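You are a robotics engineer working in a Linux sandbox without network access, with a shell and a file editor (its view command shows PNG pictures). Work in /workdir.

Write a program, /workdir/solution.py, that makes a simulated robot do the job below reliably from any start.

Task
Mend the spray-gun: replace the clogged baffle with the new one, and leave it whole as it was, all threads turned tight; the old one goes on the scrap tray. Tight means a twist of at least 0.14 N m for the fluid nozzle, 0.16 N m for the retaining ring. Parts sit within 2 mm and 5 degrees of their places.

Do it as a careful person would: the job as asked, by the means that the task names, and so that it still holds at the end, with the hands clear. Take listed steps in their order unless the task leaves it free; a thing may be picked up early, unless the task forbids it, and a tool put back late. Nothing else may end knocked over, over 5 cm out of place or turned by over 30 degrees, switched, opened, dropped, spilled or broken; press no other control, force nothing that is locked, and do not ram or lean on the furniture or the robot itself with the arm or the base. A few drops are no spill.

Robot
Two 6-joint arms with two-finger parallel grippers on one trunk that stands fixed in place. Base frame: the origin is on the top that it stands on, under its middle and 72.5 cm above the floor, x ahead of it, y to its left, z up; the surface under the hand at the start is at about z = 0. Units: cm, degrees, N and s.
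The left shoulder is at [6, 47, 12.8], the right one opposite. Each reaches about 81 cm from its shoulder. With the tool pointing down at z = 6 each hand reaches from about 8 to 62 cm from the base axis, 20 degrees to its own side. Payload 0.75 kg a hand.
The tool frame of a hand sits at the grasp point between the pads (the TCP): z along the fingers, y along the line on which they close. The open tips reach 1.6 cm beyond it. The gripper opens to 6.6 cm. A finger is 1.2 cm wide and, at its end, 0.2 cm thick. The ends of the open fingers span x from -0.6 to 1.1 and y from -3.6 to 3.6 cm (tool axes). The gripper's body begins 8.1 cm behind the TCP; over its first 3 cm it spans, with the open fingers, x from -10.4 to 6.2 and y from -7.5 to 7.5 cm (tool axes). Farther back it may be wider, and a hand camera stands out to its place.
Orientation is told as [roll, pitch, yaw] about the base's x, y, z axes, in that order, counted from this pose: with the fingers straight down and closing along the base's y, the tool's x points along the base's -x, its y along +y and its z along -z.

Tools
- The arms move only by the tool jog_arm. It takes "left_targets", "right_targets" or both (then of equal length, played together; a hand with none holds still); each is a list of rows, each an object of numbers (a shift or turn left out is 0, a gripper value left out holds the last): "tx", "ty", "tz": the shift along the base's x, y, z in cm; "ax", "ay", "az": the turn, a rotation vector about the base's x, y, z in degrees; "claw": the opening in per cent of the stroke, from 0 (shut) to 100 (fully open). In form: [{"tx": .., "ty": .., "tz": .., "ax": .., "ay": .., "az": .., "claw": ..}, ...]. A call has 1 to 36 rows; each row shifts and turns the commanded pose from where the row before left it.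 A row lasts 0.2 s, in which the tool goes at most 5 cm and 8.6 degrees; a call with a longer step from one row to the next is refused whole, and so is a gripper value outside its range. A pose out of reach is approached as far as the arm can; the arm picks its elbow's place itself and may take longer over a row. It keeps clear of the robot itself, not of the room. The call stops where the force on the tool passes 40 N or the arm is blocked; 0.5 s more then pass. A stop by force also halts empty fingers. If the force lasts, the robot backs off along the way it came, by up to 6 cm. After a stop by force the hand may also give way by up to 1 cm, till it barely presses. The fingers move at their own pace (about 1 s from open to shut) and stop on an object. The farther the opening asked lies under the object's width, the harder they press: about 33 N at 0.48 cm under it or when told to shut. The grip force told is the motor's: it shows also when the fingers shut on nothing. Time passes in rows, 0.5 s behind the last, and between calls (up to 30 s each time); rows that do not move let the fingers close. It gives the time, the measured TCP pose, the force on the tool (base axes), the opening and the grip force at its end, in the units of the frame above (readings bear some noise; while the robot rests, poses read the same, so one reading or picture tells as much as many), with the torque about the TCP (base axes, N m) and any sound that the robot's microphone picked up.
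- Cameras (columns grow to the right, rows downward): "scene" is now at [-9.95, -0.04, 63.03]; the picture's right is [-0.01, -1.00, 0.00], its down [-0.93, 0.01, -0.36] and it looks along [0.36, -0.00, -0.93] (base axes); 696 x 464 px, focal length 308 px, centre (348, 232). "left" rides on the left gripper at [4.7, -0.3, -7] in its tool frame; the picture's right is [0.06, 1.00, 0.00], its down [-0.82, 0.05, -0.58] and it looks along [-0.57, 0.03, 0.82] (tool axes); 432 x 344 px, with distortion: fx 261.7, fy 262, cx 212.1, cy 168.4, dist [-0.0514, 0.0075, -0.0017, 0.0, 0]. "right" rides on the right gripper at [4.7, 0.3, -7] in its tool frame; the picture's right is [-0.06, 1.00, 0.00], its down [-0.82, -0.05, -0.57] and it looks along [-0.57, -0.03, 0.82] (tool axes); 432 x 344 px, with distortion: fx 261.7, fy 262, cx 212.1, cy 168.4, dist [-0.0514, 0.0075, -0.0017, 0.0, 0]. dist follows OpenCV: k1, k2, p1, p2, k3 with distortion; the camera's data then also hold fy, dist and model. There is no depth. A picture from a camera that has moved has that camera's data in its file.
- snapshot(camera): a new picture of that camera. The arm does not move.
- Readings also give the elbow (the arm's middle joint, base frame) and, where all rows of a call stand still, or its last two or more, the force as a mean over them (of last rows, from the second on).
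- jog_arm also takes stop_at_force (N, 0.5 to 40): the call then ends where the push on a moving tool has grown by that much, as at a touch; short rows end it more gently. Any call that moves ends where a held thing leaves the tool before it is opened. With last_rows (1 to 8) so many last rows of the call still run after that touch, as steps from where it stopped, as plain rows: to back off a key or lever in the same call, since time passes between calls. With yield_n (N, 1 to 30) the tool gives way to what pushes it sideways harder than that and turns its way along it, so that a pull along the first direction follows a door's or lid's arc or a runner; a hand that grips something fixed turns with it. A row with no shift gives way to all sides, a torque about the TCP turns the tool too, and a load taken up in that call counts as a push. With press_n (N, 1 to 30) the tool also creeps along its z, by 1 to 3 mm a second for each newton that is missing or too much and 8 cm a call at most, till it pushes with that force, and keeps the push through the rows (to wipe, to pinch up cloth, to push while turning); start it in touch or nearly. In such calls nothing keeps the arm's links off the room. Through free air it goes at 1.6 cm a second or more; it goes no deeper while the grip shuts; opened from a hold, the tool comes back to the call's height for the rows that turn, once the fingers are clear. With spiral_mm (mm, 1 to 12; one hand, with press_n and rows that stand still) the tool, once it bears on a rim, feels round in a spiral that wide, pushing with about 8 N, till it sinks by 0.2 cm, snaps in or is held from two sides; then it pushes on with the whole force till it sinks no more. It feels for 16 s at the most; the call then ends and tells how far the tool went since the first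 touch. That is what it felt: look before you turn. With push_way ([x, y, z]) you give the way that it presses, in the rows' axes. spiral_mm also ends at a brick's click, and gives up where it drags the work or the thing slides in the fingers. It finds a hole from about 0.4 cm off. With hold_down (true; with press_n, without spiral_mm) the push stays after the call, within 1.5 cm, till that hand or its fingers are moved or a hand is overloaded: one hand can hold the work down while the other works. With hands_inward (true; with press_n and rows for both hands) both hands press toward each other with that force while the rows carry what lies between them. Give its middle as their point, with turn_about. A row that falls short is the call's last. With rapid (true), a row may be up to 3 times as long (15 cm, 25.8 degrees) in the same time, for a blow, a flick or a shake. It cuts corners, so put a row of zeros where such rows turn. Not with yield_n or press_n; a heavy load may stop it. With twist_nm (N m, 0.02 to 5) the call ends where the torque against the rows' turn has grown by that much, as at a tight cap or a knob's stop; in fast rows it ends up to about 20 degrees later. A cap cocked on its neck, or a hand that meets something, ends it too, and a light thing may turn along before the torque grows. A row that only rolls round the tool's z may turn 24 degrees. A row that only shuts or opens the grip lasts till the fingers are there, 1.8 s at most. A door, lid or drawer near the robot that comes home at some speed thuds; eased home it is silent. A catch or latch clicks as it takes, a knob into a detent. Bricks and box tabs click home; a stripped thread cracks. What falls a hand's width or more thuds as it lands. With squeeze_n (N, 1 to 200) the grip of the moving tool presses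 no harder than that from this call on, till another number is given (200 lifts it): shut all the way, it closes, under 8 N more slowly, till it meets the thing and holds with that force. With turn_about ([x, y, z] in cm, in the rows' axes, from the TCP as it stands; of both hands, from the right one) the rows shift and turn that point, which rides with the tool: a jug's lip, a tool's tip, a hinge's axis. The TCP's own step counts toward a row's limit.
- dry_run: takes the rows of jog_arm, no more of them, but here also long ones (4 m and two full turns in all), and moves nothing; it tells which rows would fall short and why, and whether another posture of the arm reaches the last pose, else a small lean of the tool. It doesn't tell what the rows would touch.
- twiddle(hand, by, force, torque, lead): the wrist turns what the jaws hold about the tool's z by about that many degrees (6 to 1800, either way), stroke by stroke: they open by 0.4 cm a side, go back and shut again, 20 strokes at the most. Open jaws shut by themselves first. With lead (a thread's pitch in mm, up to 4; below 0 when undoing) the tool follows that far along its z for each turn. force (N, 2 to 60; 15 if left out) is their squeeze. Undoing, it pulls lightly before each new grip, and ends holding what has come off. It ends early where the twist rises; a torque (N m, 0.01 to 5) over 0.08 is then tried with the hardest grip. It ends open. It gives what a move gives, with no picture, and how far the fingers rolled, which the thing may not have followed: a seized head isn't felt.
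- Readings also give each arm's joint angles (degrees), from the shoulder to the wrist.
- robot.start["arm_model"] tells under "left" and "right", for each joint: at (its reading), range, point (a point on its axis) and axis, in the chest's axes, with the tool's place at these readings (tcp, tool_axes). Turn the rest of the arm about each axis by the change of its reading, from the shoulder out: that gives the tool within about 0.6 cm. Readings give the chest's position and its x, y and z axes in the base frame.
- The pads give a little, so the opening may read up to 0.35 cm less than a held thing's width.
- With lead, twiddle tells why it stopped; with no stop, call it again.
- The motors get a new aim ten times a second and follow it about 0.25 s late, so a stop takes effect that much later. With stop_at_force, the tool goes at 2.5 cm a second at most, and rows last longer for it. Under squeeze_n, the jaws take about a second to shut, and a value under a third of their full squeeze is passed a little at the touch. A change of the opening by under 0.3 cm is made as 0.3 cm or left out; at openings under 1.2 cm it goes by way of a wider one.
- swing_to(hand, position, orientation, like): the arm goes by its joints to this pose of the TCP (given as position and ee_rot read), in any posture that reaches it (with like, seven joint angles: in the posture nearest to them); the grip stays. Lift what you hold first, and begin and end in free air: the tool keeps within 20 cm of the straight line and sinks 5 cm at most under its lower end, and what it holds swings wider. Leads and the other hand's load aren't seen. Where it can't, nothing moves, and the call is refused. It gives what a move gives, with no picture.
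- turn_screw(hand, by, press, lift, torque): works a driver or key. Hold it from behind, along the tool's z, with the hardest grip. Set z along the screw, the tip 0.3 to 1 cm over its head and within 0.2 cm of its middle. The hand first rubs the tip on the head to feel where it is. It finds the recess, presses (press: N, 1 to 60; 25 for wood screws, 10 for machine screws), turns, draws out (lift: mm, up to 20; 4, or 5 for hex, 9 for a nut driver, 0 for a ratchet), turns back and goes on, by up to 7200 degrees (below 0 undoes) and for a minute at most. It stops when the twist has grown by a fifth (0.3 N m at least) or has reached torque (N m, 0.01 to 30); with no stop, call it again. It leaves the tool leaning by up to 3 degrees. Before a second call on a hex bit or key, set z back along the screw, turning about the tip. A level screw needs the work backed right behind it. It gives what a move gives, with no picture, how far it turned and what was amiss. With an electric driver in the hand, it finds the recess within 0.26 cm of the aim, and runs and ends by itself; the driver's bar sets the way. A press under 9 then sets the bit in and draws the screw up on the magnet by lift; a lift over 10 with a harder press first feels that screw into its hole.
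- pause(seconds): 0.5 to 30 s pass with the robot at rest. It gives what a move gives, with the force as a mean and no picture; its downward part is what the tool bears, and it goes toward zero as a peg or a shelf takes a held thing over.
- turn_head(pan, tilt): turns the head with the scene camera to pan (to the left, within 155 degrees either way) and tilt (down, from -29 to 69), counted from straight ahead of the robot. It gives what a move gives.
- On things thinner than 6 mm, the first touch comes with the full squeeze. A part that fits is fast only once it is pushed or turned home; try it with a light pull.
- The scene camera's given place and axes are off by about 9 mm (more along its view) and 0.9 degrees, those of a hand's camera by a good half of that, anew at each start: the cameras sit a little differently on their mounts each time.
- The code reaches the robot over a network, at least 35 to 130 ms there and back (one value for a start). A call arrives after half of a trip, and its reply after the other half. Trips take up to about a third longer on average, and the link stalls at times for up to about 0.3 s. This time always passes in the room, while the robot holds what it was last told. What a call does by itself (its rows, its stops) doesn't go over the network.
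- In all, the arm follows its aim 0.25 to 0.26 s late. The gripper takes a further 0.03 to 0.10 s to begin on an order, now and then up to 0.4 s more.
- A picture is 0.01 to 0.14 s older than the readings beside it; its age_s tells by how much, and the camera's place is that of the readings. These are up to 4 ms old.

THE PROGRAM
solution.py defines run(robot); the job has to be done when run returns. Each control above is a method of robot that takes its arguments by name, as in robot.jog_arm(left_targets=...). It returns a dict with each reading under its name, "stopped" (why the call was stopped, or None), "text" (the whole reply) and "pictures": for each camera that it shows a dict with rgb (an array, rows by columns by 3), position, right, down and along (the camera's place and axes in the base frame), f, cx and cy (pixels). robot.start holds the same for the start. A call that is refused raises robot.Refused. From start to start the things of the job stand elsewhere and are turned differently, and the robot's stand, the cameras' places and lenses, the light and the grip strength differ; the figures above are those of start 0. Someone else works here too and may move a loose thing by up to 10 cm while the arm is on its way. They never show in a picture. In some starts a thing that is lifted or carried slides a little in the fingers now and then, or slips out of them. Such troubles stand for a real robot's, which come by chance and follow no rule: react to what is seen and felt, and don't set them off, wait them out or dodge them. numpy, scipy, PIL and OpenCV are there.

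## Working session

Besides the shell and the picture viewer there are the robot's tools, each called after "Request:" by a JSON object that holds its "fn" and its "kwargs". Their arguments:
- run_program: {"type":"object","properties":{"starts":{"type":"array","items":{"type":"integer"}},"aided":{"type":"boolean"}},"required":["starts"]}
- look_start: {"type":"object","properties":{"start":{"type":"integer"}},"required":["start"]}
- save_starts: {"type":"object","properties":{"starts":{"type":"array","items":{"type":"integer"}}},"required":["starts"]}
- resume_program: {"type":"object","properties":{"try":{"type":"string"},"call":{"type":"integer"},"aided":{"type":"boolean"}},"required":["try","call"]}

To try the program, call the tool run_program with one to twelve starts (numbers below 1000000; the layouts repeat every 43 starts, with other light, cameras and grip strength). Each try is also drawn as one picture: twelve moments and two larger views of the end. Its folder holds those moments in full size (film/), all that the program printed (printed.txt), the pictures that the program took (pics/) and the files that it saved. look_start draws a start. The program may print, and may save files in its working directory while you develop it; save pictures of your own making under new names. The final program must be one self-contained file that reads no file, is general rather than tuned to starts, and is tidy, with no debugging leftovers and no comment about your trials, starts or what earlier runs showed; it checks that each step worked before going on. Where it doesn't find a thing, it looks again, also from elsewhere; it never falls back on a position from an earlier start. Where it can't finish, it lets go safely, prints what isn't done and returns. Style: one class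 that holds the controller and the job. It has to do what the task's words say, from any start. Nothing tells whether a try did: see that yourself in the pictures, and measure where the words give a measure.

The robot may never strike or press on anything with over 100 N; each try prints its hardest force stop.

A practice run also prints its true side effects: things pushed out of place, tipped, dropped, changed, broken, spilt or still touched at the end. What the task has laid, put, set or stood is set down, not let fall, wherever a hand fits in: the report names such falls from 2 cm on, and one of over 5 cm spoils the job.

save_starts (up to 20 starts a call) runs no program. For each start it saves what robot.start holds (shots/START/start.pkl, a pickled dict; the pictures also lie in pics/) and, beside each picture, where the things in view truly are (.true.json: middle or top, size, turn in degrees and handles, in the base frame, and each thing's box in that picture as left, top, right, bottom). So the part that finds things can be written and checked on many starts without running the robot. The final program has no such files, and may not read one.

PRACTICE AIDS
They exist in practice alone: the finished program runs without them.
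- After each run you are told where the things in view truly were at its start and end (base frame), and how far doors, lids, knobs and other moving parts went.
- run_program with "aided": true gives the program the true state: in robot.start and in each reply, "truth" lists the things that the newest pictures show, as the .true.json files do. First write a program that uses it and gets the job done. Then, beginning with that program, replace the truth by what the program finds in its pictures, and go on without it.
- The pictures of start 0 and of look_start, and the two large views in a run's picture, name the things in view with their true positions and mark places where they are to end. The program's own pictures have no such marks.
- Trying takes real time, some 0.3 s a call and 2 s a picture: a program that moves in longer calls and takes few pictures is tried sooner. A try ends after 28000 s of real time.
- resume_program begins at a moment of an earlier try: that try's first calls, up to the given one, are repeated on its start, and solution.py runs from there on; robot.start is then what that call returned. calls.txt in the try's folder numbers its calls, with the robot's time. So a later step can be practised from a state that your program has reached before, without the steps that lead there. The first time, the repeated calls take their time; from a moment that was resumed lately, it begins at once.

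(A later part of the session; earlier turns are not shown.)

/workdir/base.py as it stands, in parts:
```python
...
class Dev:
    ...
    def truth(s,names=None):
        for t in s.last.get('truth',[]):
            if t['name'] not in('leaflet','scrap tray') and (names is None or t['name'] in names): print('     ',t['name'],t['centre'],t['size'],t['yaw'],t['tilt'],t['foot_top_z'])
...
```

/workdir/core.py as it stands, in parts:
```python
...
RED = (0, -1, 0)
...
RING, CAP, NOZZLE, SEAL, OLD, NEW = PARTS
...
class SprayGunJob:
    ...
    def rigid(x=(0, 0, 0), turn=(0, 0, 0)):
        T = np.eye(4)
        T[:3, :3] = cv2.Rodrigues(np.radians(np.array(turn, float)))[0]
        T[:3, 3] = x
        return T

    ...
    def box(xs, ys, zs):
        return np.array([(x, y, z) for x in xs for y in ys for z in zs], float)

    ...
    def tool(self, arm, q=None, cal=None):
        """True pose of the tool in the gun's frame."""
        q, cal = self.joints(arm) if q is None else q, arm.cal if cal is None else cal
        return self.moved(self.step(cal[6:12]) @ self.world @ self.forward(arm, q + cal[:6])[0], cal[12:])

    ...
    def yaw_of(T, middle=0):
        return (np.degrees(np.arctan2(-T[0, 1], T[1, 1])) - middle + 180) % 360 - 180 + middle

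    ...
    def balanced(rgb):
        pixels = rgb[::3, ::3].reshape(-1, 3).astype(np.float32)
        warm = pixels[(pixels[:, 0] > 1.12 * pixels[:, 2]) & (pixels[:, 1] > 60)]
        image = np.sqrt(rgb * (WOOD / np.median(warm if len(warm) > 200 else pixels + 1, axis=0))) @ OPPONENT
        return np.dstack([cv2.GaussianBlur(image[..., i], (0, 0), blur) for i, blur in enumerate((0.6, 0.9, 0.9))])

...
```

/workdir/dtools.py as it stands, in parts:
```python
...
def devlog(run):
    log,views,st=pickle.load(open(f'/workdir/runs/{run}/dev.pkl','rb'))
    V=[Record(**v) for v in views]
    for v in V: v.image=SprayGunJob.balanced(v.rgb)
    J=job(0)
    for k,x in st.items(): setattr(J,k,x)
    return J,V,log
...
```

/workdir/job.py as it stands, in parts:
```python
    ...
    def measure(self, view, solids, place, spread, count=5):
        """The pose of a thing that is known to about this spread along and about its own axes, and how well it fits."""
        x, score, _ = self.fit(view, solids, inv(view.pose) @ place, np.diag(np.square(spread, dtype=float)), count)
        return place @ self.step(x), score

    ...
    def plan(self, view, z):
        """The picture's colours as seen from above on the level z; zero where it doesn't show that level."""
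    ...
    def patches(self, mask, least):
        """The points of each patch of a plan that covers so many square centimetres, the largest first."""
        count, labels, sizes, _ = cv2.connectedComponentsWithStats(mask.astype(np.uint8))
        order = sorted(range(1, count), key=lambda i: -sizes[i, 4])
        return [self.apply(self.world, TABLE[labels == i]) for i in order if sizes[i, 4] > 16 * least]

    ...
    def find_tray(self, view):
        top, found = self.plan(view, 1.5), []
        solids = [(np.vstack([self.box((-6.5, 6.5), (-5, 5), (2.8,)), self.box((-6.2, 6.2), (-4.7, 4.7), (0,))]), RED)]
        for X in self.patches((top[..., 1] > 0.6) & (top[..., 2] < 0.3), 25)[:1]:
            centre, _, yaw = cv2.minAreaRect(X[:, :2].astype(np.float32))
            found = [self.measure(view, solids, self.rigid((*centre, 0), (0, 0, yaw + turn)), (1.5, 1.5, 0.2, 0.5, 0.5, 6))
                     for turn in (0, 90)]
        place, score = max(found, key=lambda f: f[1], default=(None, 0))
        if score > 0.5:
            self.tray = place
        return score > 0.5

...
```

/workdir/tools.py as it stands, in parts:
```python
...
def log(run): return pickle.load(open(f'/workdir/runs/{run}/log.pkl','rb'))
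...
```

```bash
cd /workdir && cat tools.py t16.py t15.py t6.py; ls runs/016_start2; tail -40 runs/016_start2/printed.txt; cat shots/0/pics/000_scene.true.json | head -c 3000
```

```text
import pickle,json,numpy as np,cv2
from PIL import Image
def load(s): return pickle.load(open(f'/workdir/shots/{s}/start.pkl','rb'))
def truth(s): return {t['name']:t for t in json.load(open(f'/workdir/shots/{s}/pics/000_scene.true.json'))['things']}
def sheet(ims,cols,path):
    h=max(i.shape[0] for i in ims);w=max(i.shape[1] for i in ims)
    rows=(len(ims)+cols-1)//cols
    o=np.zeros((rows*h,cols*w,3),np.uint8)
    for k,i in enumerate(ims): o[k//cols*h:k//cols*h+i.shape[0],k%cols*w:k%cols*w+i.shape[1]]=i
    Image.fromarray(o).save(path)
def zoom(im,box,z): 
    return cv2.resize(im[box[1]:box[3],box[0]:box[2]],None,fx=z,fy=z,interpolation=cv2.INTER_CUBIC)
def log(run): return pickle.load(open(f'/workdir/runs/{run}/log.pkl','rb'))
def pics(run,cam=None):
    return [p for n,k,o in log(run) if n=='snapshot' for c,p in o['pictures'].items() if cam in(None,c)]
from dtools import *
ims=[]
for run,ks in (('016_start5',(40,41,43)),('016_start2',(40,43,44)),('016_start0',(43,45)),('016_start8',(43,))):
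    J,V,log=devlog(run)
    for k in ks: ims.append(draw(J,V[k],z=1,flip=False))
im=np.vstack([np.hstack(ims[i:i+3]) for i in range(0,9,3)]); Image.fromarray(im).save('tmp/a.png')
import re,sys,glob,numpy as np
for f in sorted(sum([glob.glob('runs/%s*/log.txt'%p) for p in sys.argv[1:]],[])):
    last=None
    for l in open(f):
        if 'close_on' in l or 'let_go' in l: last=None
        m=re.search(r'hold \d+ (.*?) \[(.*?)\] in hand \[(.*?)\] ax \[(.*?)\] gap (\S+)',l)
        if m:
            h=np.array(m.group(3).split()+m.group(4).split(),float)
            if last is not None and (np.abs(h-last)[:3].max()>.12 or np.abs(h-last)[3:].max()>2.2): print(f[5:-8],l[:12],m.group(1),m.group(2),last,'->',h,m.group(5))
            last=h
        if 'left the tool' in l or 'MOVED' in l: print(f[5:-8],l.strip()[:150])
from dtools import *
import time
for s in map(int,sys.argv[1:]):
    st=load(s);R=Record(start=st,snapshot=lambda camera:{'pictures':st['pictures']});J=SprayGunJob(R);t=truth(s);t0=time.time()
    v=J.scene();ok=J.find_gun(v)
    J.find_leaflet(v);J.survey(); arm=J.left
    def at(T):
        q=J.joints_for(arm,J.route(arm,[J.raised(T,least=15),T]))
        if q is None: q=J.joints_for(arm,J.route(arm,[J.upright((0,12,25),-90),J.raised(T,3),T]))
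        q=q[-1]; F=J.forward(arm,q)[0]; a=np.zeros(7); a[JOINTS]=q
        J.now=dict(J.now); J.now['left_position']=F[:3,3]; J.now['left_ee_rot']=Rotation.from_matrix(F[:3,:3]@DOWN).as_euler('xyz',degrees=True); J.now['left_joint angles']=a
    print(s,ok,'gun',-J.world[:2,3].round(),'new',J.lying[NEW][:2,3].round(),end=' ')
    for n in(RING,CAP,NOZZLE,SEAL):
        at(J.upright((0,0,21.5),80 if PARTS[n].pitch else -90)); arm.held=n; arm.hold=inv(J.grasp(n,(0,0,0),0))
        p,y=J.free_spot(arm); arm.held=None; at(J.raised(J.grasp(n,p,y),7)); J.lying[n]=J.rigid(p); print(p[:2].astype(int),y,'ok' if J.way_to(arm,J.upright((0,0,20),-100)) else 'NOWAY',end=' ')
    for n in(NEW,SEAL,NOZZLE,CAP,RING):
        at(J.upright((0,0,21.5),-90)); arm.held=None
        g=J.best_grasp(arm,n,J.lying[n][:3,3]); T=J.grasp(n,J.lying[n][:3,3],*g); a=J.way_to(arm,J.raised(T,8)); J.lying.pop(n)
        at(J.raised(T,least=10)); arm.held=n; arm.hold=inv(J.grasp(n,(0,0,0),0,g[1])); b=J.way_to(arm,J.raised(J.aim(arm,0),least=OVERHEAD))
        print(g,'' if a and b else 'NOWAY%d%d'%(bool(a),bool(b)),end='')
    print(' %.0fs'%(time.time()-t0),flush=True)
calls.txt
dev.pkl
film
film.png
log.txt
pics
printed.txt
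solution.py
error 235 the clogged baffle isn't between the fingers
error 625 the clogged baffle wasn't found
error 663 the clogged baffle wasn't found
error 701 the clogged baffle wasn't found
failed 701 the clogged baffle wasn't found
{"time_s": 0.0, "things": [{"name": "new baffle", "centre": [7.1, 25.7, 0.6], "size": [3.4, 3.4, 1.2], "yaw": 157.0, "tilt": 0, "foot_top_z": [0.0, 1.2], "box": [221, 258, 239, 274]}, {"name": "air cap", "centre": [12.0, 9.0, 15.3], "size": [3.5, 3.5, 3.0], "yaw": -90.0, "tilt": 0, "foot_top_z": [13.8, 16.8], "box": [290, 206, 308, 225]}, {"name": "retaining ring", "centre": [12.0, 9.0, 12.7], "size": [4.8, 4.8, 3.8], "yaw": -90.0, "tilt": 0, "foot_top_z": [10.8, 14.7], "box": [287, 206, 315, 237]}, {"name": "scrap tray", "centre": [20.8, -19.5, 1.4], "size": [13.0, 10.0, 2.8], "yaw": -122.0, "tilt": 0, "foot_top_z": [0.0, 2.8], "box": [402, 173, 475, 236]}, {"name": "leaflet", "centre": [38.8, 17.1, 13.3], "size": [42.0, 19.3, 26.5], "yaw": -84.0, "tilt": 0, "foot_top_z": [0.0, 26.5], "box": [130, 14, 370, 184]}]}
```

```bash
cd /workdir && python3 t16.py && ls start0/pics
```

```text
000_left.json
000_left.png
000_right.json
000_right.png
000_scene.json
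000_scene.png
```

View /workdir/tmp/a.png

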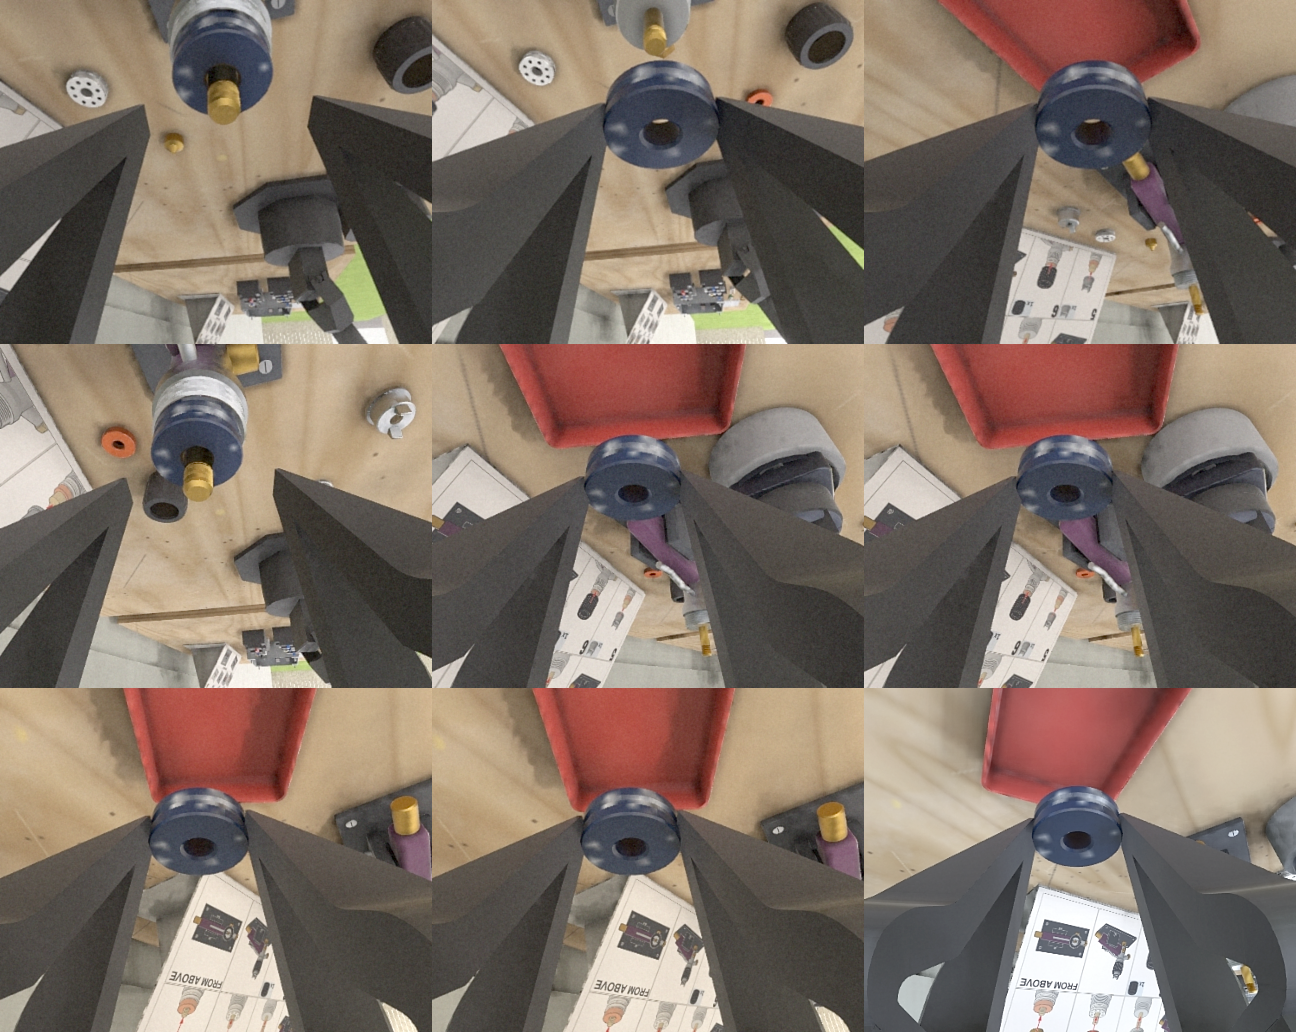

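View /workdir/runs/016_start1/film.png

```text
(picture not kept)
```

```bash
cd /workdir && python3 t15.py 014 015 016; grep -h "hold .* clogged" runs/016_*/log.txt | awk '{$1="";$2="";print}' | cut -c1-150 | head -60
```

```text
014_start2   62  134.8  retaining ring 0.89, 0.89 [0.17 0.   2.15 0.65 0.58] -> [ 0.28 -0.    2.53 -2.86  0.2 ] 4.54
014_start3   88  160.7  air cap 0.58, 0.6 [ 0.15 -0.    2.39  1.01  0.1 ] -> [0.07 0.02 2.58 1.92 0.02] 2.88
014_start4  148  275.7  fluid nozzle 0.35, 0.72 [ 0.01  0.01  1.8  -0.4  -0.15] -> [-1.00e-01  1.00e-02  1.64e+00  1.22e+01 -2.00e-02] 1.95
014_start6  173  309.7  seal ring 0.84, 0.89 [ 0.1   0.    1.92 -0.38 -0.02] -> [-0.01  0.01  2.08 -0.19 -0.05] 2.98
015_start12  202  336.2  seal ring 0.8, 0.89 [ 0.04 -0.    1.91  0.23  0.09] -> [-0.06 -0.02  2.01  4.15  0.74] 2.98
015_start13  212  350.9  seal ring 0.9, 0.92 [ 0.03 -0.01  1.93 -0.56  0.09] -> [-0.07  0.01  2.07 -0.34  0.12] 2.97
015_start13  361  525.0  fluid nozzle 0.62, 0.63 [ 0.19  0.01  1.94 -0.29  0.14] -> [ 0.24  0.01  2.07 -0.66  0.17] 1.96
015_start13 736  864.3  ! jog_arm {'stopped': 'stopped in row 24 (left hand): the held thing left the tool; the commanded pose is now the measured one'}
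015_start19  105  175.5  air cap 0.64, 0.64 [ 0.11 -0.01  2.31  1.08  0.1 ] -> [-0.02  0.01  2.46  1.67 -0.11] 2.89
015_start2   72  140.0  retaining ring 0.89, 0.89 [ 0.12 -0.01  2.31  0.83  0.06] -> [ 0.16 -0.    2.43 -0.34  0.07] 4.54
015_start3   73  138.0  retaining ring 0.87, 0.87 [ 0.18  0.    2.38  0.99 -0.19] -> [ 0.24  0.01  2.61 -0.9  -0.05] 4.55
015_start3  101  169.3  air cap 0.6, 0.62 [ 0.07 -0.    2.31  0.32  0.11] -> [ 0.05 -0.    2.53  0.52  0.37] 2.88
015_start3  167  285.1  fluid nozzle 0.45, 0.53 [ 0.06  0.01  1.87 -0.11  0.06] -> [ 0.08  0.01  2.   -0.55  0.09] 1.95
015_start3  196  317.9  seal ring 0.89, 0.9 [ 0.1   0.01  1.93  0.12 -0.31] -> [-0.    0.01  2.08  0.11 -0.31] 2.98
015_start3 305  438.9    !! MOVED seal ring [24.3, 27.8, 0.4] [24.9, 22.4, 0.4] 0
015_start3  531  714.0  retaining ring 0.63, 0.63 [0.19 0.   2.56 0.65 0.11] -> [ 0.24  0.01  2.87 -1.33 -0.03] 4.55
015_start3 914 1044.7  ! jog_arm {'stopped': 'stopped in row 4 (left hand): the held thing left the tool; the commanded pose is now the measured one'}
015_start3 RuntimeError: the arm was stopped: stopped in row 4 (left hand): the held thing left the tool; the commanded pose is now the measured one
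015_start4  178  294.9  fluid nozzle 0.43, 0.57 [ 0.17  0.    2.07 -0.55  0.28] -> [ 0.11  0.    2.31 -6.35  0.21] 1.95
015_start4 520  701.3      !! MOVED air cap [36.1, 8.0, 9.1] [25.6, 45.6, 30.6] 2
015_start4 523  706.3      !! MOVED air cap [25.6, 45.6, 30.7] [26.0, 45.7, 29.7] 0
015_start6  199  331.1  seal ring 0.86, 0.9 [ 0.09 -0.    1.84 -0.36  0.04] -> [-0.01  0.    1.97 -0.23  0.04] 2.98
016_start0   71  138.6  retaining ring 0.86, 0.87 [ 0.15  0.02  2.36  0.6  -0.33] -> [ 0.26  0.02  2.7  -2.82 -0.07] 4.54
016_start0  510  733.8  retaining ring 0.64, 0.65 [ 0.19  0.02  2.29  0.34 -0.1 ] -> [ 0.26  0.03  2.68 -1.51 -0.17] 4.54
016_start1  201  344.7  seal ring 0.86, 0.88 [ 0.31 -0.02  1.85 -0.05  0.09] -> [0.23 0.01 1.98 0.17 0.09] 2.98
016_start19  107  178.7  air cap 0.63, 0.64 [ 0.21 -0.01  2.59  0.69  0.14] -> [0.08 0.02 2.71 1.57 0.03] 2.89
016_start19  170  295.0  fluid nozzle 0.56, 0.59 [ 0.2  -0.01  1.81  0.08 -0.01] -> [ 0.22  0.    2.08 -0.03 -0.  ] 1.95
016_start19  464  651.9  air cap 0.59, 0.6 [ 0.2   0.03  2.68  1.54 -0.42] -> [ 0.35  0.    2.5   0.64 -0.34] 2.89
016_start2  168  301.9  fluid nozzle 0.64, 0.64 [ 0.26  0.01  1.92 -0.26  0.14] -> [ 0.26  0.01  2.04 -0.27  0.12] 1.96
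016_start2  232  379.9  clogged baffle 0.62, 0.71 [  0.33  -0.02   2.58 -17.98   0.1 ] -> [  0.44  -0.03   2.84 -21.29   0.51] 3.16
016_start2 234  384.2      ! jog_arm {'stopped': 'stopped in row 4 (right hand): the held thing left the tool; the commanded pose is now the measured one'}
016_start3  103  173.8  air cap 0.62, 0.63 [ 0.12 -0.02  2.61 -0.06  0.2 ] -> [0.01 0.01 2.74 0.77 0.19] 2.9
016_start3  197  323.8  seal ring 0.87, 0.91 [ 0.16  0.    1.89 -0.09 -0.3 ] -> [ 0.04  0.    2.03  0.08 -0.31] 2.98
016_start3  456  636.3  air cap 0.53, 0.55 [ 0.17  0.02  2.61  1.62 -0.3 ] -> [ 0.3  -0.    2.5   0.71 -0.17] 2.88
016_start4   74  140.6  retaining ring 0.92, 0.91 [ 0.24  0.01  2.38  0.63 -0.15] -> [ 0.31  0.01  2.77 -1.6  -0.11] 4.54
016_start5  109  183.1  air cap 0.63, 0.63 [ 0.25 -0.01  2.44  0.16  0.38] -> [ 0.12 -0.01  2.55  0.95  0.06] 2.89
016_start6  205  339.5  seal ring 0.82, 0.9 [ 0.01 -0.01  1.92 -0.33 -0.14] -> [-0.11  0.01  2.09 -0.13 -0.17] 2.98
016_start7  104  175.7  air cap 0.55, 0.57 [ 0.28 -0.01  2.66 -0.76  0.01] -> [0.13 0.01 2.76 0.81 0.01] 2.89
016_start7  194  325.8  seal ring 0.78, 0.83 [ 0.26 -0.01  1.91 -0.11  0.03] -> [ 0.16 -0.01  2.05  0.17 -0.04] 2.98
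016_start8  193  328.1  seal ring 0.77, 0.86 [ 0.19 -0.01  1.98 -0.64 -0.08] -> [ 0.04 -0.02  2.13  3.64  0.67] 2.97
016_start8  260  420.6  new baffle 0.6, 0.61 [-0.06 -0.    2.09 15.35 -0.53] -> [ 9.000e-02 -1.000e-02  1.910e+00  1.593e+01 -9.000e-02] 3.25
016_start8 341  499.2    !! MOVED fluid nozzle [-9.9, 15.4, 1.1] [-14.9, 13.2, 1.1] 0
  hold 41 clogged baffle [0.68, 0.71] in hand [ 0.12 -0.02 2.35] ax [-18.17 0.14] gap 3.18 est [ 0.09 0.33 19.5 ] yaw 0.4 true [0.1 0.1] 19.60 yaw -87
  hold 43 clogged baffle [0.83, 0.83] in hand [ 0.13 -0.03 2.35] ax [-18.29 0.31] gap 3.18 est [ 9.56 -29.03 10.7 ] yaw -18.7 true [ 9.5 -29.4] 10.90 
  hold 45 clogged baffle [0.84, 0.84] in hand [ 0.13 -0.03 2.35] ax [-18.22 0.32] gap 3.18 est [ 8.8 -28.52 10.05] yaw -19.3 true [ 8.7 -28.9] 10.20 y
  hold 46 clogged baffle [0.83, 0.84] in hand [ 0.13 -0.03 2.35] ax [-18.17 0.32] gap 3.18 est [ 8.79 -28.52 10.05] yaw -19.3 true [ 8.7 -28.9] 10.20 
  hold 47 clogged baffle [0.82, 0.82] in hand [ 0.13 -0.03 2.35] ax [-18.17 0.33] gap 3.18 est [ 9.96 -26.45 2.68] yaw -18.8 true [ 9.8 -26.8] 2.80 ya
  hold 41 clogged baffle [0.89, 0.9] in hand [ 0.11 -0.01 2.36] ax [-9.89 0.45] gap 3.2 est [-0.18 0.2 19.21] yaw 1.3 true [-0.2 0. ] 19.30 yaw -89.0 
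  hold 43 clogged baffle [0.78, 0.79] in hand [ 0.08 -0.02 2.39] ax [-9.54 0.15] gap 3.2 est [ -8.05 -24.97 10.63] yaw -21.3 true [ -8. -25.3] 10.60 y
  hold 44 clogged baffle [0.78, 0.79] in hand [ 0.08 -0.02 2.4 ] ax [-9.2 0.08] gap 3.2 est [ -8.04 -24.96 10.62] yaw -21.8 true [ -8. -25.3] 10.50 ya
  hold 45 clogged baffle [0.85, 0.85] in hand [ 0.07 -0.02 2.42] ax [-9.29 -0.04] gap 3.2 est [ -7.78 -24.88 3.07] yaw -22.8 true [ -7.7 -25.2] 3.10 y
  hold 41 clogged baffle [0.87, 0.87] in hand [ 0.62 -0.02 2.24] ax [-25.33 0.47] gap 3.23 est [-0.06 -0.09 19.3 ] yaw 1.3 true [ 0. -0.2] 19.20 yaw -
  hold 43 clogged baffle [0.87, 0.87] in hand [ 0.62 -0.02 2.25] ax [-25.35 0.62] gap 3.23 est [ 5.23 -24.77 10.61] yaw -19.0 true [ 5.5 -24.7] 10.60 
  hold 44 clogged baffle [0.87, 0.87] in hand [ 0.62 -0.02 2.25] ax [-25.35 0.63] gap 3.23 est [ 5.23 -24.77 10.61] yaw -19.0 true [ 5.5 -24.7] 10.50 
  hold 45 clogged baffle [0.82, 0.82] in hand [ 0.63 -0.02 2.23] ax [-25.3 0.52] gap 3.23 est [ 4.48 -25.01 3.14] yaw -19.4 true [ 4.9 -24.8] 3.10 yaw
  hold 41 clogged baffle [0.92, 0.92] in hand [0.26 0.01 2.3 ] ax [-9.8 -0.23] gap 3.22 est [-0.05 0.02 19.2 ] yaw -0.2 true [-0.1 -0.2] 19.30 yaw -90
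  hold 43 clogged baffle [0.86, 0.86] in hand [0.26 0. 2.31] ax [-9.72 -0.41] gap 3.22 est [-11.18 -24.4 10.53] yaw -20.1 true [-11.3 -24.6] 10.40 yaw
  hold 44 clogged baffle [0.88, 0.88] in hand [0.25 0. 2.31] ax [-9.72 -0.58] gap 3.22 est [-11.18 -24.4 10.53] yaw -21.0 true [-11.3 -24.7] 10.30 yaw
  hold 45 clogged baffle [0.89, 0.89] in hand [0.25 0.01 2.33] ax [-9.73 -0.59] gap 3.22 est [-11.23 -24.49 3.06] yaw -21.1 true [-11.4 -24.7] 3.00 ya
  hold 41 clogged baffle [0.82, 0.83] in hand [ 0.47 -0. 2.3 ] ax [-18.18 0.17] gap 3.22 est [-0.05 0.02 18.93] yaw 1.0 true [-0.1 -0.2] 19.00 yaw -90
  hold 43 clogged baffle [0.84, 0.84] in hand [ 0.47 -0.01 2.3 ] ax [-18.32 0.11] gap 3.22 est [ -3.61 -32.35 11.04] yaw -18.7 true [ -3.8 -32.6] 11.1
  hold 44 clogged baffle [0.83, 0.83] in hand [ 0.47 -0. 2.3 ] ax [-18.35 -0.06] gap 3.22 est [ -3.61 -32.35 11.04] yaw -19.1 true [ -3.8 -32.7] 11.10
  hold 45 clogged baffle [0.82, 0.82] in hand [ 0.48 -0.01 2.27] ax [-18.55 -0.09] gap 3.22 est [ -3.07 -32.5 2.77] yaw -19.8 true [ -3.3 -32.8] 2.90 
  hold 41 clogged baffle [0.76, 0.79] in hand [ 0.33 -0.02 2.58] ax [-17.98 0.1 ] gap 3.19 est [ 0.13 0.3 18.97] yaw 1.1 true [0.1 0.1] 19.10 yaw -90.
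  hold 43 clogged baffle [0.62, 0.71] in hand [ 0.44 -0.03 2.84] ax [-21.29 0.51] gap 3.16 est [ -7.23 -23.22 10.74] yaw -17.9 true [ -7.5 -23.4] 10.8
  hold 44 clogged baffle [0.7, 0.7] in hand [ 0.44 -0.03 2.84] ax [-21.29 0.5 ] gap 3.16 est [ -7.23 -23.22 10.74] yaw -18.0 true [ -7.5 -23.4] 10.70 
  hold 41 clogged baffle [0.84, 0.85] in hand [ 0.43 -0.01 2.55] ax [-18.25 -0.32] gap 3.2 est [-0.12 0.34 18.68] yaw 0.3 true [-0.1 0.1] 18.70 yaw -9
  hold 43 clogged baffle [0.81, 0.82] in hand [ 0.42 -0.01 2.56] ax [-18.14 0. ] gap 3.2 est [ 1.63 -24.48 10.85] yaw -18.2 true [ 1.1 -24.7] 10.90 ya
  hold 44 clogged baffle [0.82, 0.83] in hand [ 0.42 -0.01 2.57] ax [-17.91 0.16] gap 3.2 est [ 1.64 -24.47 10.84] yaw -17.7 true [ 1.1 -24.7] 10.80 y
  hold 45 clogged baffle [0.83, 0.83] in hand [ 0.42 -0.01 2.56] ax [-17.92 0.33] gap 3.2 est [ 1.78 -24.71 2.86] yaw -17.8 true [ 1.1 -24.8] 2.90 yaw
  hold 41 clogged baffle [0.84, 0.84] in hand [ 0.75 -0.03 2.11] ax [-25.58 0.13] gap 3.23 est [ 0.01 -0.24 18.84] yaw 0.1 true [ 0.1 -0.2] 18.70 yaw 
  hold 43 clogged baffle [0.83, 0.82] in hand [ 0.78 -0.04 2.08] ax [-25.73 0.34] gap 3.21 est [ 0.93 -29.85 10.47] yaw -19.7 true [ 0.9 -29.9] 10.40 
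  hold 44 clogged baffle [0.84, 0.84] in hand [ 0.78 -0.04 2.07] ax [-25.88 0.39] gap 3.21 est [ 0.92 -29.86 10.48] yaw -19.7 true [ 0.8 -30. ] 10.20 
  hold 45 clogged baffle [0.79, 0.79] in hand [ 0.8 -0.03 2.05] ax [-25.88 0.4 ] gap 3.21 est [ 1.38 -29.79 3.03] yaw -19.8 true [ 1.2 -29.8] 3.00 yaw
  hold 41 clogged baffle [0.84, 0.84] in hand [0.38 0.01 2.32] ax [-18.09 -0.03] gap 3.21 est [ 0.02 -0.17 19.03] yaw -0.6 true [ 0. -0.3] 19.10 yaw -
  hold 43 clogged baffle [0.72, 0.72] in hand [0.38 0.01 2.33] ax [-18.1 0.14] gap 3.21 est [ -2.98 -27.92 10.73] yaw -20.0 true [ -3. -28.2] 10.70 ya
  hold 45 clogged baffle [0.73, 0.73] in hand [0.38 0.01 2.33] ax [-17.94 -0.17] gap 3.21 est [ -2.55 -28.13 10.1 ] yaw -21.1 true [ -2.6 -28.4] 10.10
  hold 47 clogged baffle [0.74, 0.74] in hand [0.37 0.01 2.34] ax [-17.77 0.06] gap 3.21 est [ -2.74 -27.94 10.36] yaw -20.3 true [ -2.8 -28.2] 10.30 
  hold 49 clogged baffle [0.73, 0.73] in hand [0.37 0.01 2.34] ax [-17.69 0.08] gap 3.21 est [ -2.66 -28.1 10.3 ] yaw -20.5 true [ -2.7 -28.4] 10.30 y
  hold 51 clogged baffle [0.73, 0.73] in hand [0.37 0.01 2.35] ax [-17.64 0.1 ] gap 3.21 est [ -2.65 -27.94 10.31] yaw -20.2 true [ -2.7 -28.2] 10.30 
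  hold 53 clogged baffle [0.72, 0.72] in hand [0.37 0.01 2.34] ax [-17.69 0.12] gap 3.21 est [ -2.74 -27.9 10.48] yaw -20.1 true [ -2.8 -28.2] 10.50 y
  hold 55 clogged baffle [0.71, 0.71] in hand [0.37 0.01 2.34] ax [-17.7 0.08] gap 3.21 est [ -2.72 -28.03 10.23] yaw -20.2 true [ -2.7 -28.3] 10.20 y
  hold 57 clogged baffle [0.72, 0.72] in hand [0.37 0.01 2.34] ax [-17.57 0.24] gap 3.21 est [ -2.65 -27.91 10.2 ] yaw -19.9 true [ -2.7 -28.2] 10.20 
  hold 59 clogged baffle [0.72, 0.72] in hand [0.36 0.01 2.35] ax [-17.54 -0.2 ] gap 3.21 est [ -2.7 -28.1 10.29] yaw -21.3 true [ -2.7 -28.4] 10.30 y
  hold 61 clogged baffle [0.73, 0.73] in hand [0.36 0.01 2.35] ax [-17.54 0.07] gap 3.21 est [ -2.8 -28.08 10.27] yaw -20.6 true [ -2.8 -28.4] 10.30 y
  hold 63 clogged baffle [0.69, 0.69] in hand [0.36 0.02 2.35] ax [-17.57 -0.54] gap 3.21 est [ -2.53 -28.14 10.17] yaw -22.2 true [ -2.6 -28.4] 10.20
  hold 65 clogged baffle [0.73, 0.74] in hand [0.35 0.01 2.36] ax [-17.62 -0.11] gap 3.21 est [ -2.68 -27.8 10.39] yaw -21.2 true [ -2.7 -28.1] 10.40 
  hold 67 clogged baffle [0.73, 0.73] in hand [0.35 0.01 2.36] ax [-17.51 0.07] gap 3.21 est [ -2.68 -27.99 10.17] yaw -20.6 true [ -2.7 -28.3] 10.20 
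  hold 69 clogged baffle [0.74, 0.74] in hand [0.35 0. 2.36] ax [-17.62 0.16] gap 3.21 est [ -2.81 -27.81 10.41] yaw -19.9 true [ -2.8 -28.1] 10.40 ya
  hold 71 clogged baffle [0.7, 0.7] in hand [0.35 0. 2.36] ax [-17.59 0.24] gap 3.21 est [ -2.6 -27.95 10.12] yaw -20.4 true [ -2.6 -28.2] 10.10 yaw -
  hold 73 clogged baffle [0.72, 0.72] in hand [0.35 0.01 2.36] ax [-17.53 0.42] gap 3.21 est [ -2.64 -27.98 10.23] yaw -19.8 true [ -2.7 -28.3] 10.20 
  hold 75 clogged baffle [0.71, 0.7] in hand [0.35 0. 2.36] ax [-17.67 0.04] gap 3.21 est [ -2.52 -28.01 10.28] yaw -21.2 true [ -2.5 -28.3] 10.30 yaw
  hold 77 clogged baffle [0.72, 0.72] in hand [0.35 0. 2.37] ax [-17.67 0.21] gap 3.21 est [ -2.79 -27.94 10.25] yaw -20.7 true [ -2.8 -28.2] 10.30 ya
  hold 79 clogged baffle [0.73, 0.73] in hand [0.35 0. 2.36] ax [-17.71 0.41] gap 3.21 est [ -2.64 -27.88 10.31] yaw -19.9 true [ -2.7 -28.1] 10.30 ya
  hold 81 clogged baffle [0.71, 0.71] in hand [0.35 0. 2.36] ax [-17.75 0.66] gap 3.21 est [ -2.76 -28.14 10.34] yaw -18.7 true [ -2.8 -28.4] 10.30 ya
  hold 83 clogged baffle [0.71, 0.71] in hand [0.35 0. 2.36] ax [-17.85 0.13] gap 3.21 est [ -2.8 -28.09 10.28] yaw -20.5 true [ -2.8 -28.4] 10.20 yaw
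  hold 85 clogged baffle [0.7, 0.7] in hand [0.35 0. 2.36] ax [-17.85 0.04] gap 3.21 est [ -2.78 -28.24 10.24] yaw -20.9 true [ -2.8 -28.5] 10.20 yaw 
  hold 87 clogged baffle [0.73, 0.74] in hand [0.35 0.01 2.35] ax [-18.01 -0.06] gap 3.21 est [ -2.6 -28.04 10.29] yaw -21.3 true [ -2.6 -28.3] 10.30 
  hold 89 clogged baffle [0.74, 0.74] in hand [0.35 0. 2.36] ax [-17.98 0.08] gap 3.21 est [ -2.65 -27.99 10.1 ] yaw -21.0 true [ -2.7 -28.3] 10.10 ya
  hold 91 clogged baffle [0.74, 0.74] in hand [0.35 0. 2.36] ax [-17.87 0.19] gap 3.19 est [ -2.63 -27.92 10.34] yaw -20.7 true [ -2.7 -28.2] 10.30 ya
  hold 93 clogged baffle [0.75, 0.74] in hand [0.35 0. 2.36] ax [-17.82 0.2 ] gap 3.19 est [ -2.65 -27.95 10.44] yaw -20.5 true [ -2.7 -28.2] 10.40 ya
  hold 95 clogged baffle [0.71, 0.71] in hand [0.35 0. 2.37] ax [-17.69 0.44] gap 3.19 est [ -2.65 -27.84 10.14] yaw -19.8 true [ -2.7 -28.1] 10.10 ya
```

```bash
cd /workdir && cp core.py core_v6.py && cp job.py job_v4.py && python3 - <<'E'
import re
c=open('core.py').read(); j=open('job.py').read()
def rep(s,a,b):
    assert s.count(a)==1,(s.count(a),a)
    return s.replace(a,b)
c=rep(c,"""        warm = pixels[(pixels[:, 0] > 1.12 * pixels[:, 2]) & (pixels[:, 1] > 60)]
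""","""        red, green, blue = pixels.T
        warm = pixels[(red > 1.12 * blue) & (red < 1.6 * green) & (green > 60)]
""")
j=rep(j,"""        top, found = self.plan(view, 1.5), []
        solids = [(np.vstack([self.box((-6.5, 6.5), (-5, 5), (2.8,)), self.box((-6.2, 6.2), (-4.7, 4.7), (0,))]), RED)]
        for X in self.patches((top[..., 1] > 0.6) & (top[..., 2] < 0.3), 25)[:1]:
            centre, _, yaw = cv2.minAreaRect(X[:, :2].astype(np.float32))
            found = [self.measure(view, solids, self.rigid((*centre, 0), (0, 0, yaw + turn)), (1.5, 1.5, 0.2, 0.5, 0.5, 6))
                     for turn in (0, 90)]
""","""        top, guesses = self.plan(view, 1.5), [] if self.tray is None else [self.tray]
        solids = [(np.vstack([self.box((-6.5, 6.5), (-5, 5), (2.8,)), self.box((-6.2, 6.2), (-4.7, 4.7), (0,))]), RED)]
        for X in self.patches((top[..., 1] > 0.6) & (top[..., 2] < 0.3), 25)[:1]:
            centre, _, yaw = cv2.minAreaRect(X[:, :2].astype(np.float32))
            guesses += [self.rigid((*centre, 0), (0, 0, yaw + turn)) for turn in (0, 90)]
        found = [self.measure(view, solids, guess, (1.5, 1.5, 0.2, 0.5, 0.5, 6)) for guess in guesses]
""")
j=rep(j,"""            self.tray = place
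""","""            self.tray = self.rigid((*place[:2, 3], 0), (0, 0, self.yaw_of(place)))
""")
open('core.py','w').write(c); open('job.py','w').write(j)
E
cat > t18.py <<'E'
from dtools import *
import re,glob
for f in sorted(glob.glob('runs/016_*/log.txt')):
    run=f.split('/')[1]
    try: J,V,log=devlog(run)
    except Exception as e: print(run,e); continue
    ks=[k for k,v in enumerate(V) if v.arm=='right' and v.held==OLD and v.tool[2,3]<16 and v.tool[2,3]>9][:2]
    for k in ks:
        v=V[k]; s=[w for w in V[:k] if w.arm=='scene'][-1]; J.tray=None; J.find_tray(s); a=J.tray.copy()
        sc=[]; f0=J.fit
        def fit(*a,**k):
            r=SprayGunJob.fit(J,*a,**k); sc.append(round(r[1],2)); return r
        J.fit=fit
        ok=J.find_tray(v); t=v.truth.get('scrap tray')
        print(run,k,ok,np.array(sc),a[:2,3],J.tray[:2,3],(np.array(t['centre'])-J.g)[:2] if t else None)
E
python3 t18.py
```

```text
016_start0 43 True [0.89 0.89 0.45] [  9.54 -29.15] [  8.65 -28.28] [  8.8 -28.5]
016_start0 45 True [0.95 0.94 0.41] [  8.8  -28.68] [  8.51 -28.57] [  8.8 -28.5]
016_start1 43 True [0.93 0.93 0.49] [ -7.87 -25.13] [ -7.88 -24.94] [ -7.8 -25. ]
016_start1 44 True [0.92 0.92 0.48] [ -7.87 -25.12] [ -7.88 -24.96] [ -7.8 -25. ]
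016_start12 43 True [0.9  0.62 0.9 ] [  4.93 -24.85] [  4.76 -24.83] [  5.1 -24.6]
016_start12 44 True [0.91 0.63 0.91] [  4.93 -24.85] [  4.79 -24.78] [  5.1 -24.6]
016_start13 43 True [0.92 0.56 0.92] [-11.43 -24.57] [-11.14 -24.57] [-11.1 -24.6]
016_start13 44 True [0.92 0.54 0.92] [-11.43 -24.58] [-10.56 -23.72] [-11.1 -24.6]
016_start19 43 True [0.89 0.59 0.89] [ -3.26 -32.81] [ -3.16 -32.57] [ -3.2 -32.6]
016_start19 44 True [0.88 0.6  0.88] [ -3.25 -32.81] [ -3.17 -32.55] [ -3.2 -32.6]
016_start2 43 True [0.88 0.57 0.88] [ -7.04 -23.37] [ -6.92 -23.24] [ -7.1 -23.2]
016_start2 44 True [0.87 0.56 0.87] [ -7.04 -23.37] [ -6.92 -23.25] [ -7.1 -23.2]
016_start3 43 True [0.88 0.53 0.87] [  1.75 -24.59] [  1.86 -24.51] [  1.4 -24.5]
016_start3 44 True [0.85 0.52 0.86] [  1.75 -24.59] [  1.85 -24.48] [  1.4 -24.5]
016_start4 43 True [0.88 0.63 0.87] [  1.11 -29.86] [  1.38 -29.83] [  1.4 -29.7]
016_start4 44 True [0.87 0.62 0.87] [  1.11 -29.86] [  1.4  -29.77] [  1.4 -29.7]
016_start5 43 True [0.89 0.08 0.1 ] [ -2.68 -28.04] [ -2.32 -27.96] [ -2.3 -28. ]
016_start5 45 True [0.88 0.16 0.11] [ -2.68 -28.04] [ -2.33 -27.93] [ -2.3 -28. ]
016_start6 43 True [0.91 0.91 0.45] [-12.63 -19.59] [-11.96 -18.53] [-12.8 -19.5]
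016_start6 44 True [0.92 0.93 0.44] [-12.63 -19.59] [-12.08 -18.76] [-12.8 -19.5]
016_start7 [Errno 2] No such file or directory: '/workdir/runs/016_start7/dev.pkl'
016_start8 43 True [0.92 0.92 0.45] [  3.4  -31.97] [  3.6  -31.46] [  3.3 -31.5]
016_start8 44 True [0.92 0.73 0.44] [  3.4  -31.97] [  3.61 -31.44] [  3.3 -31.5]
```

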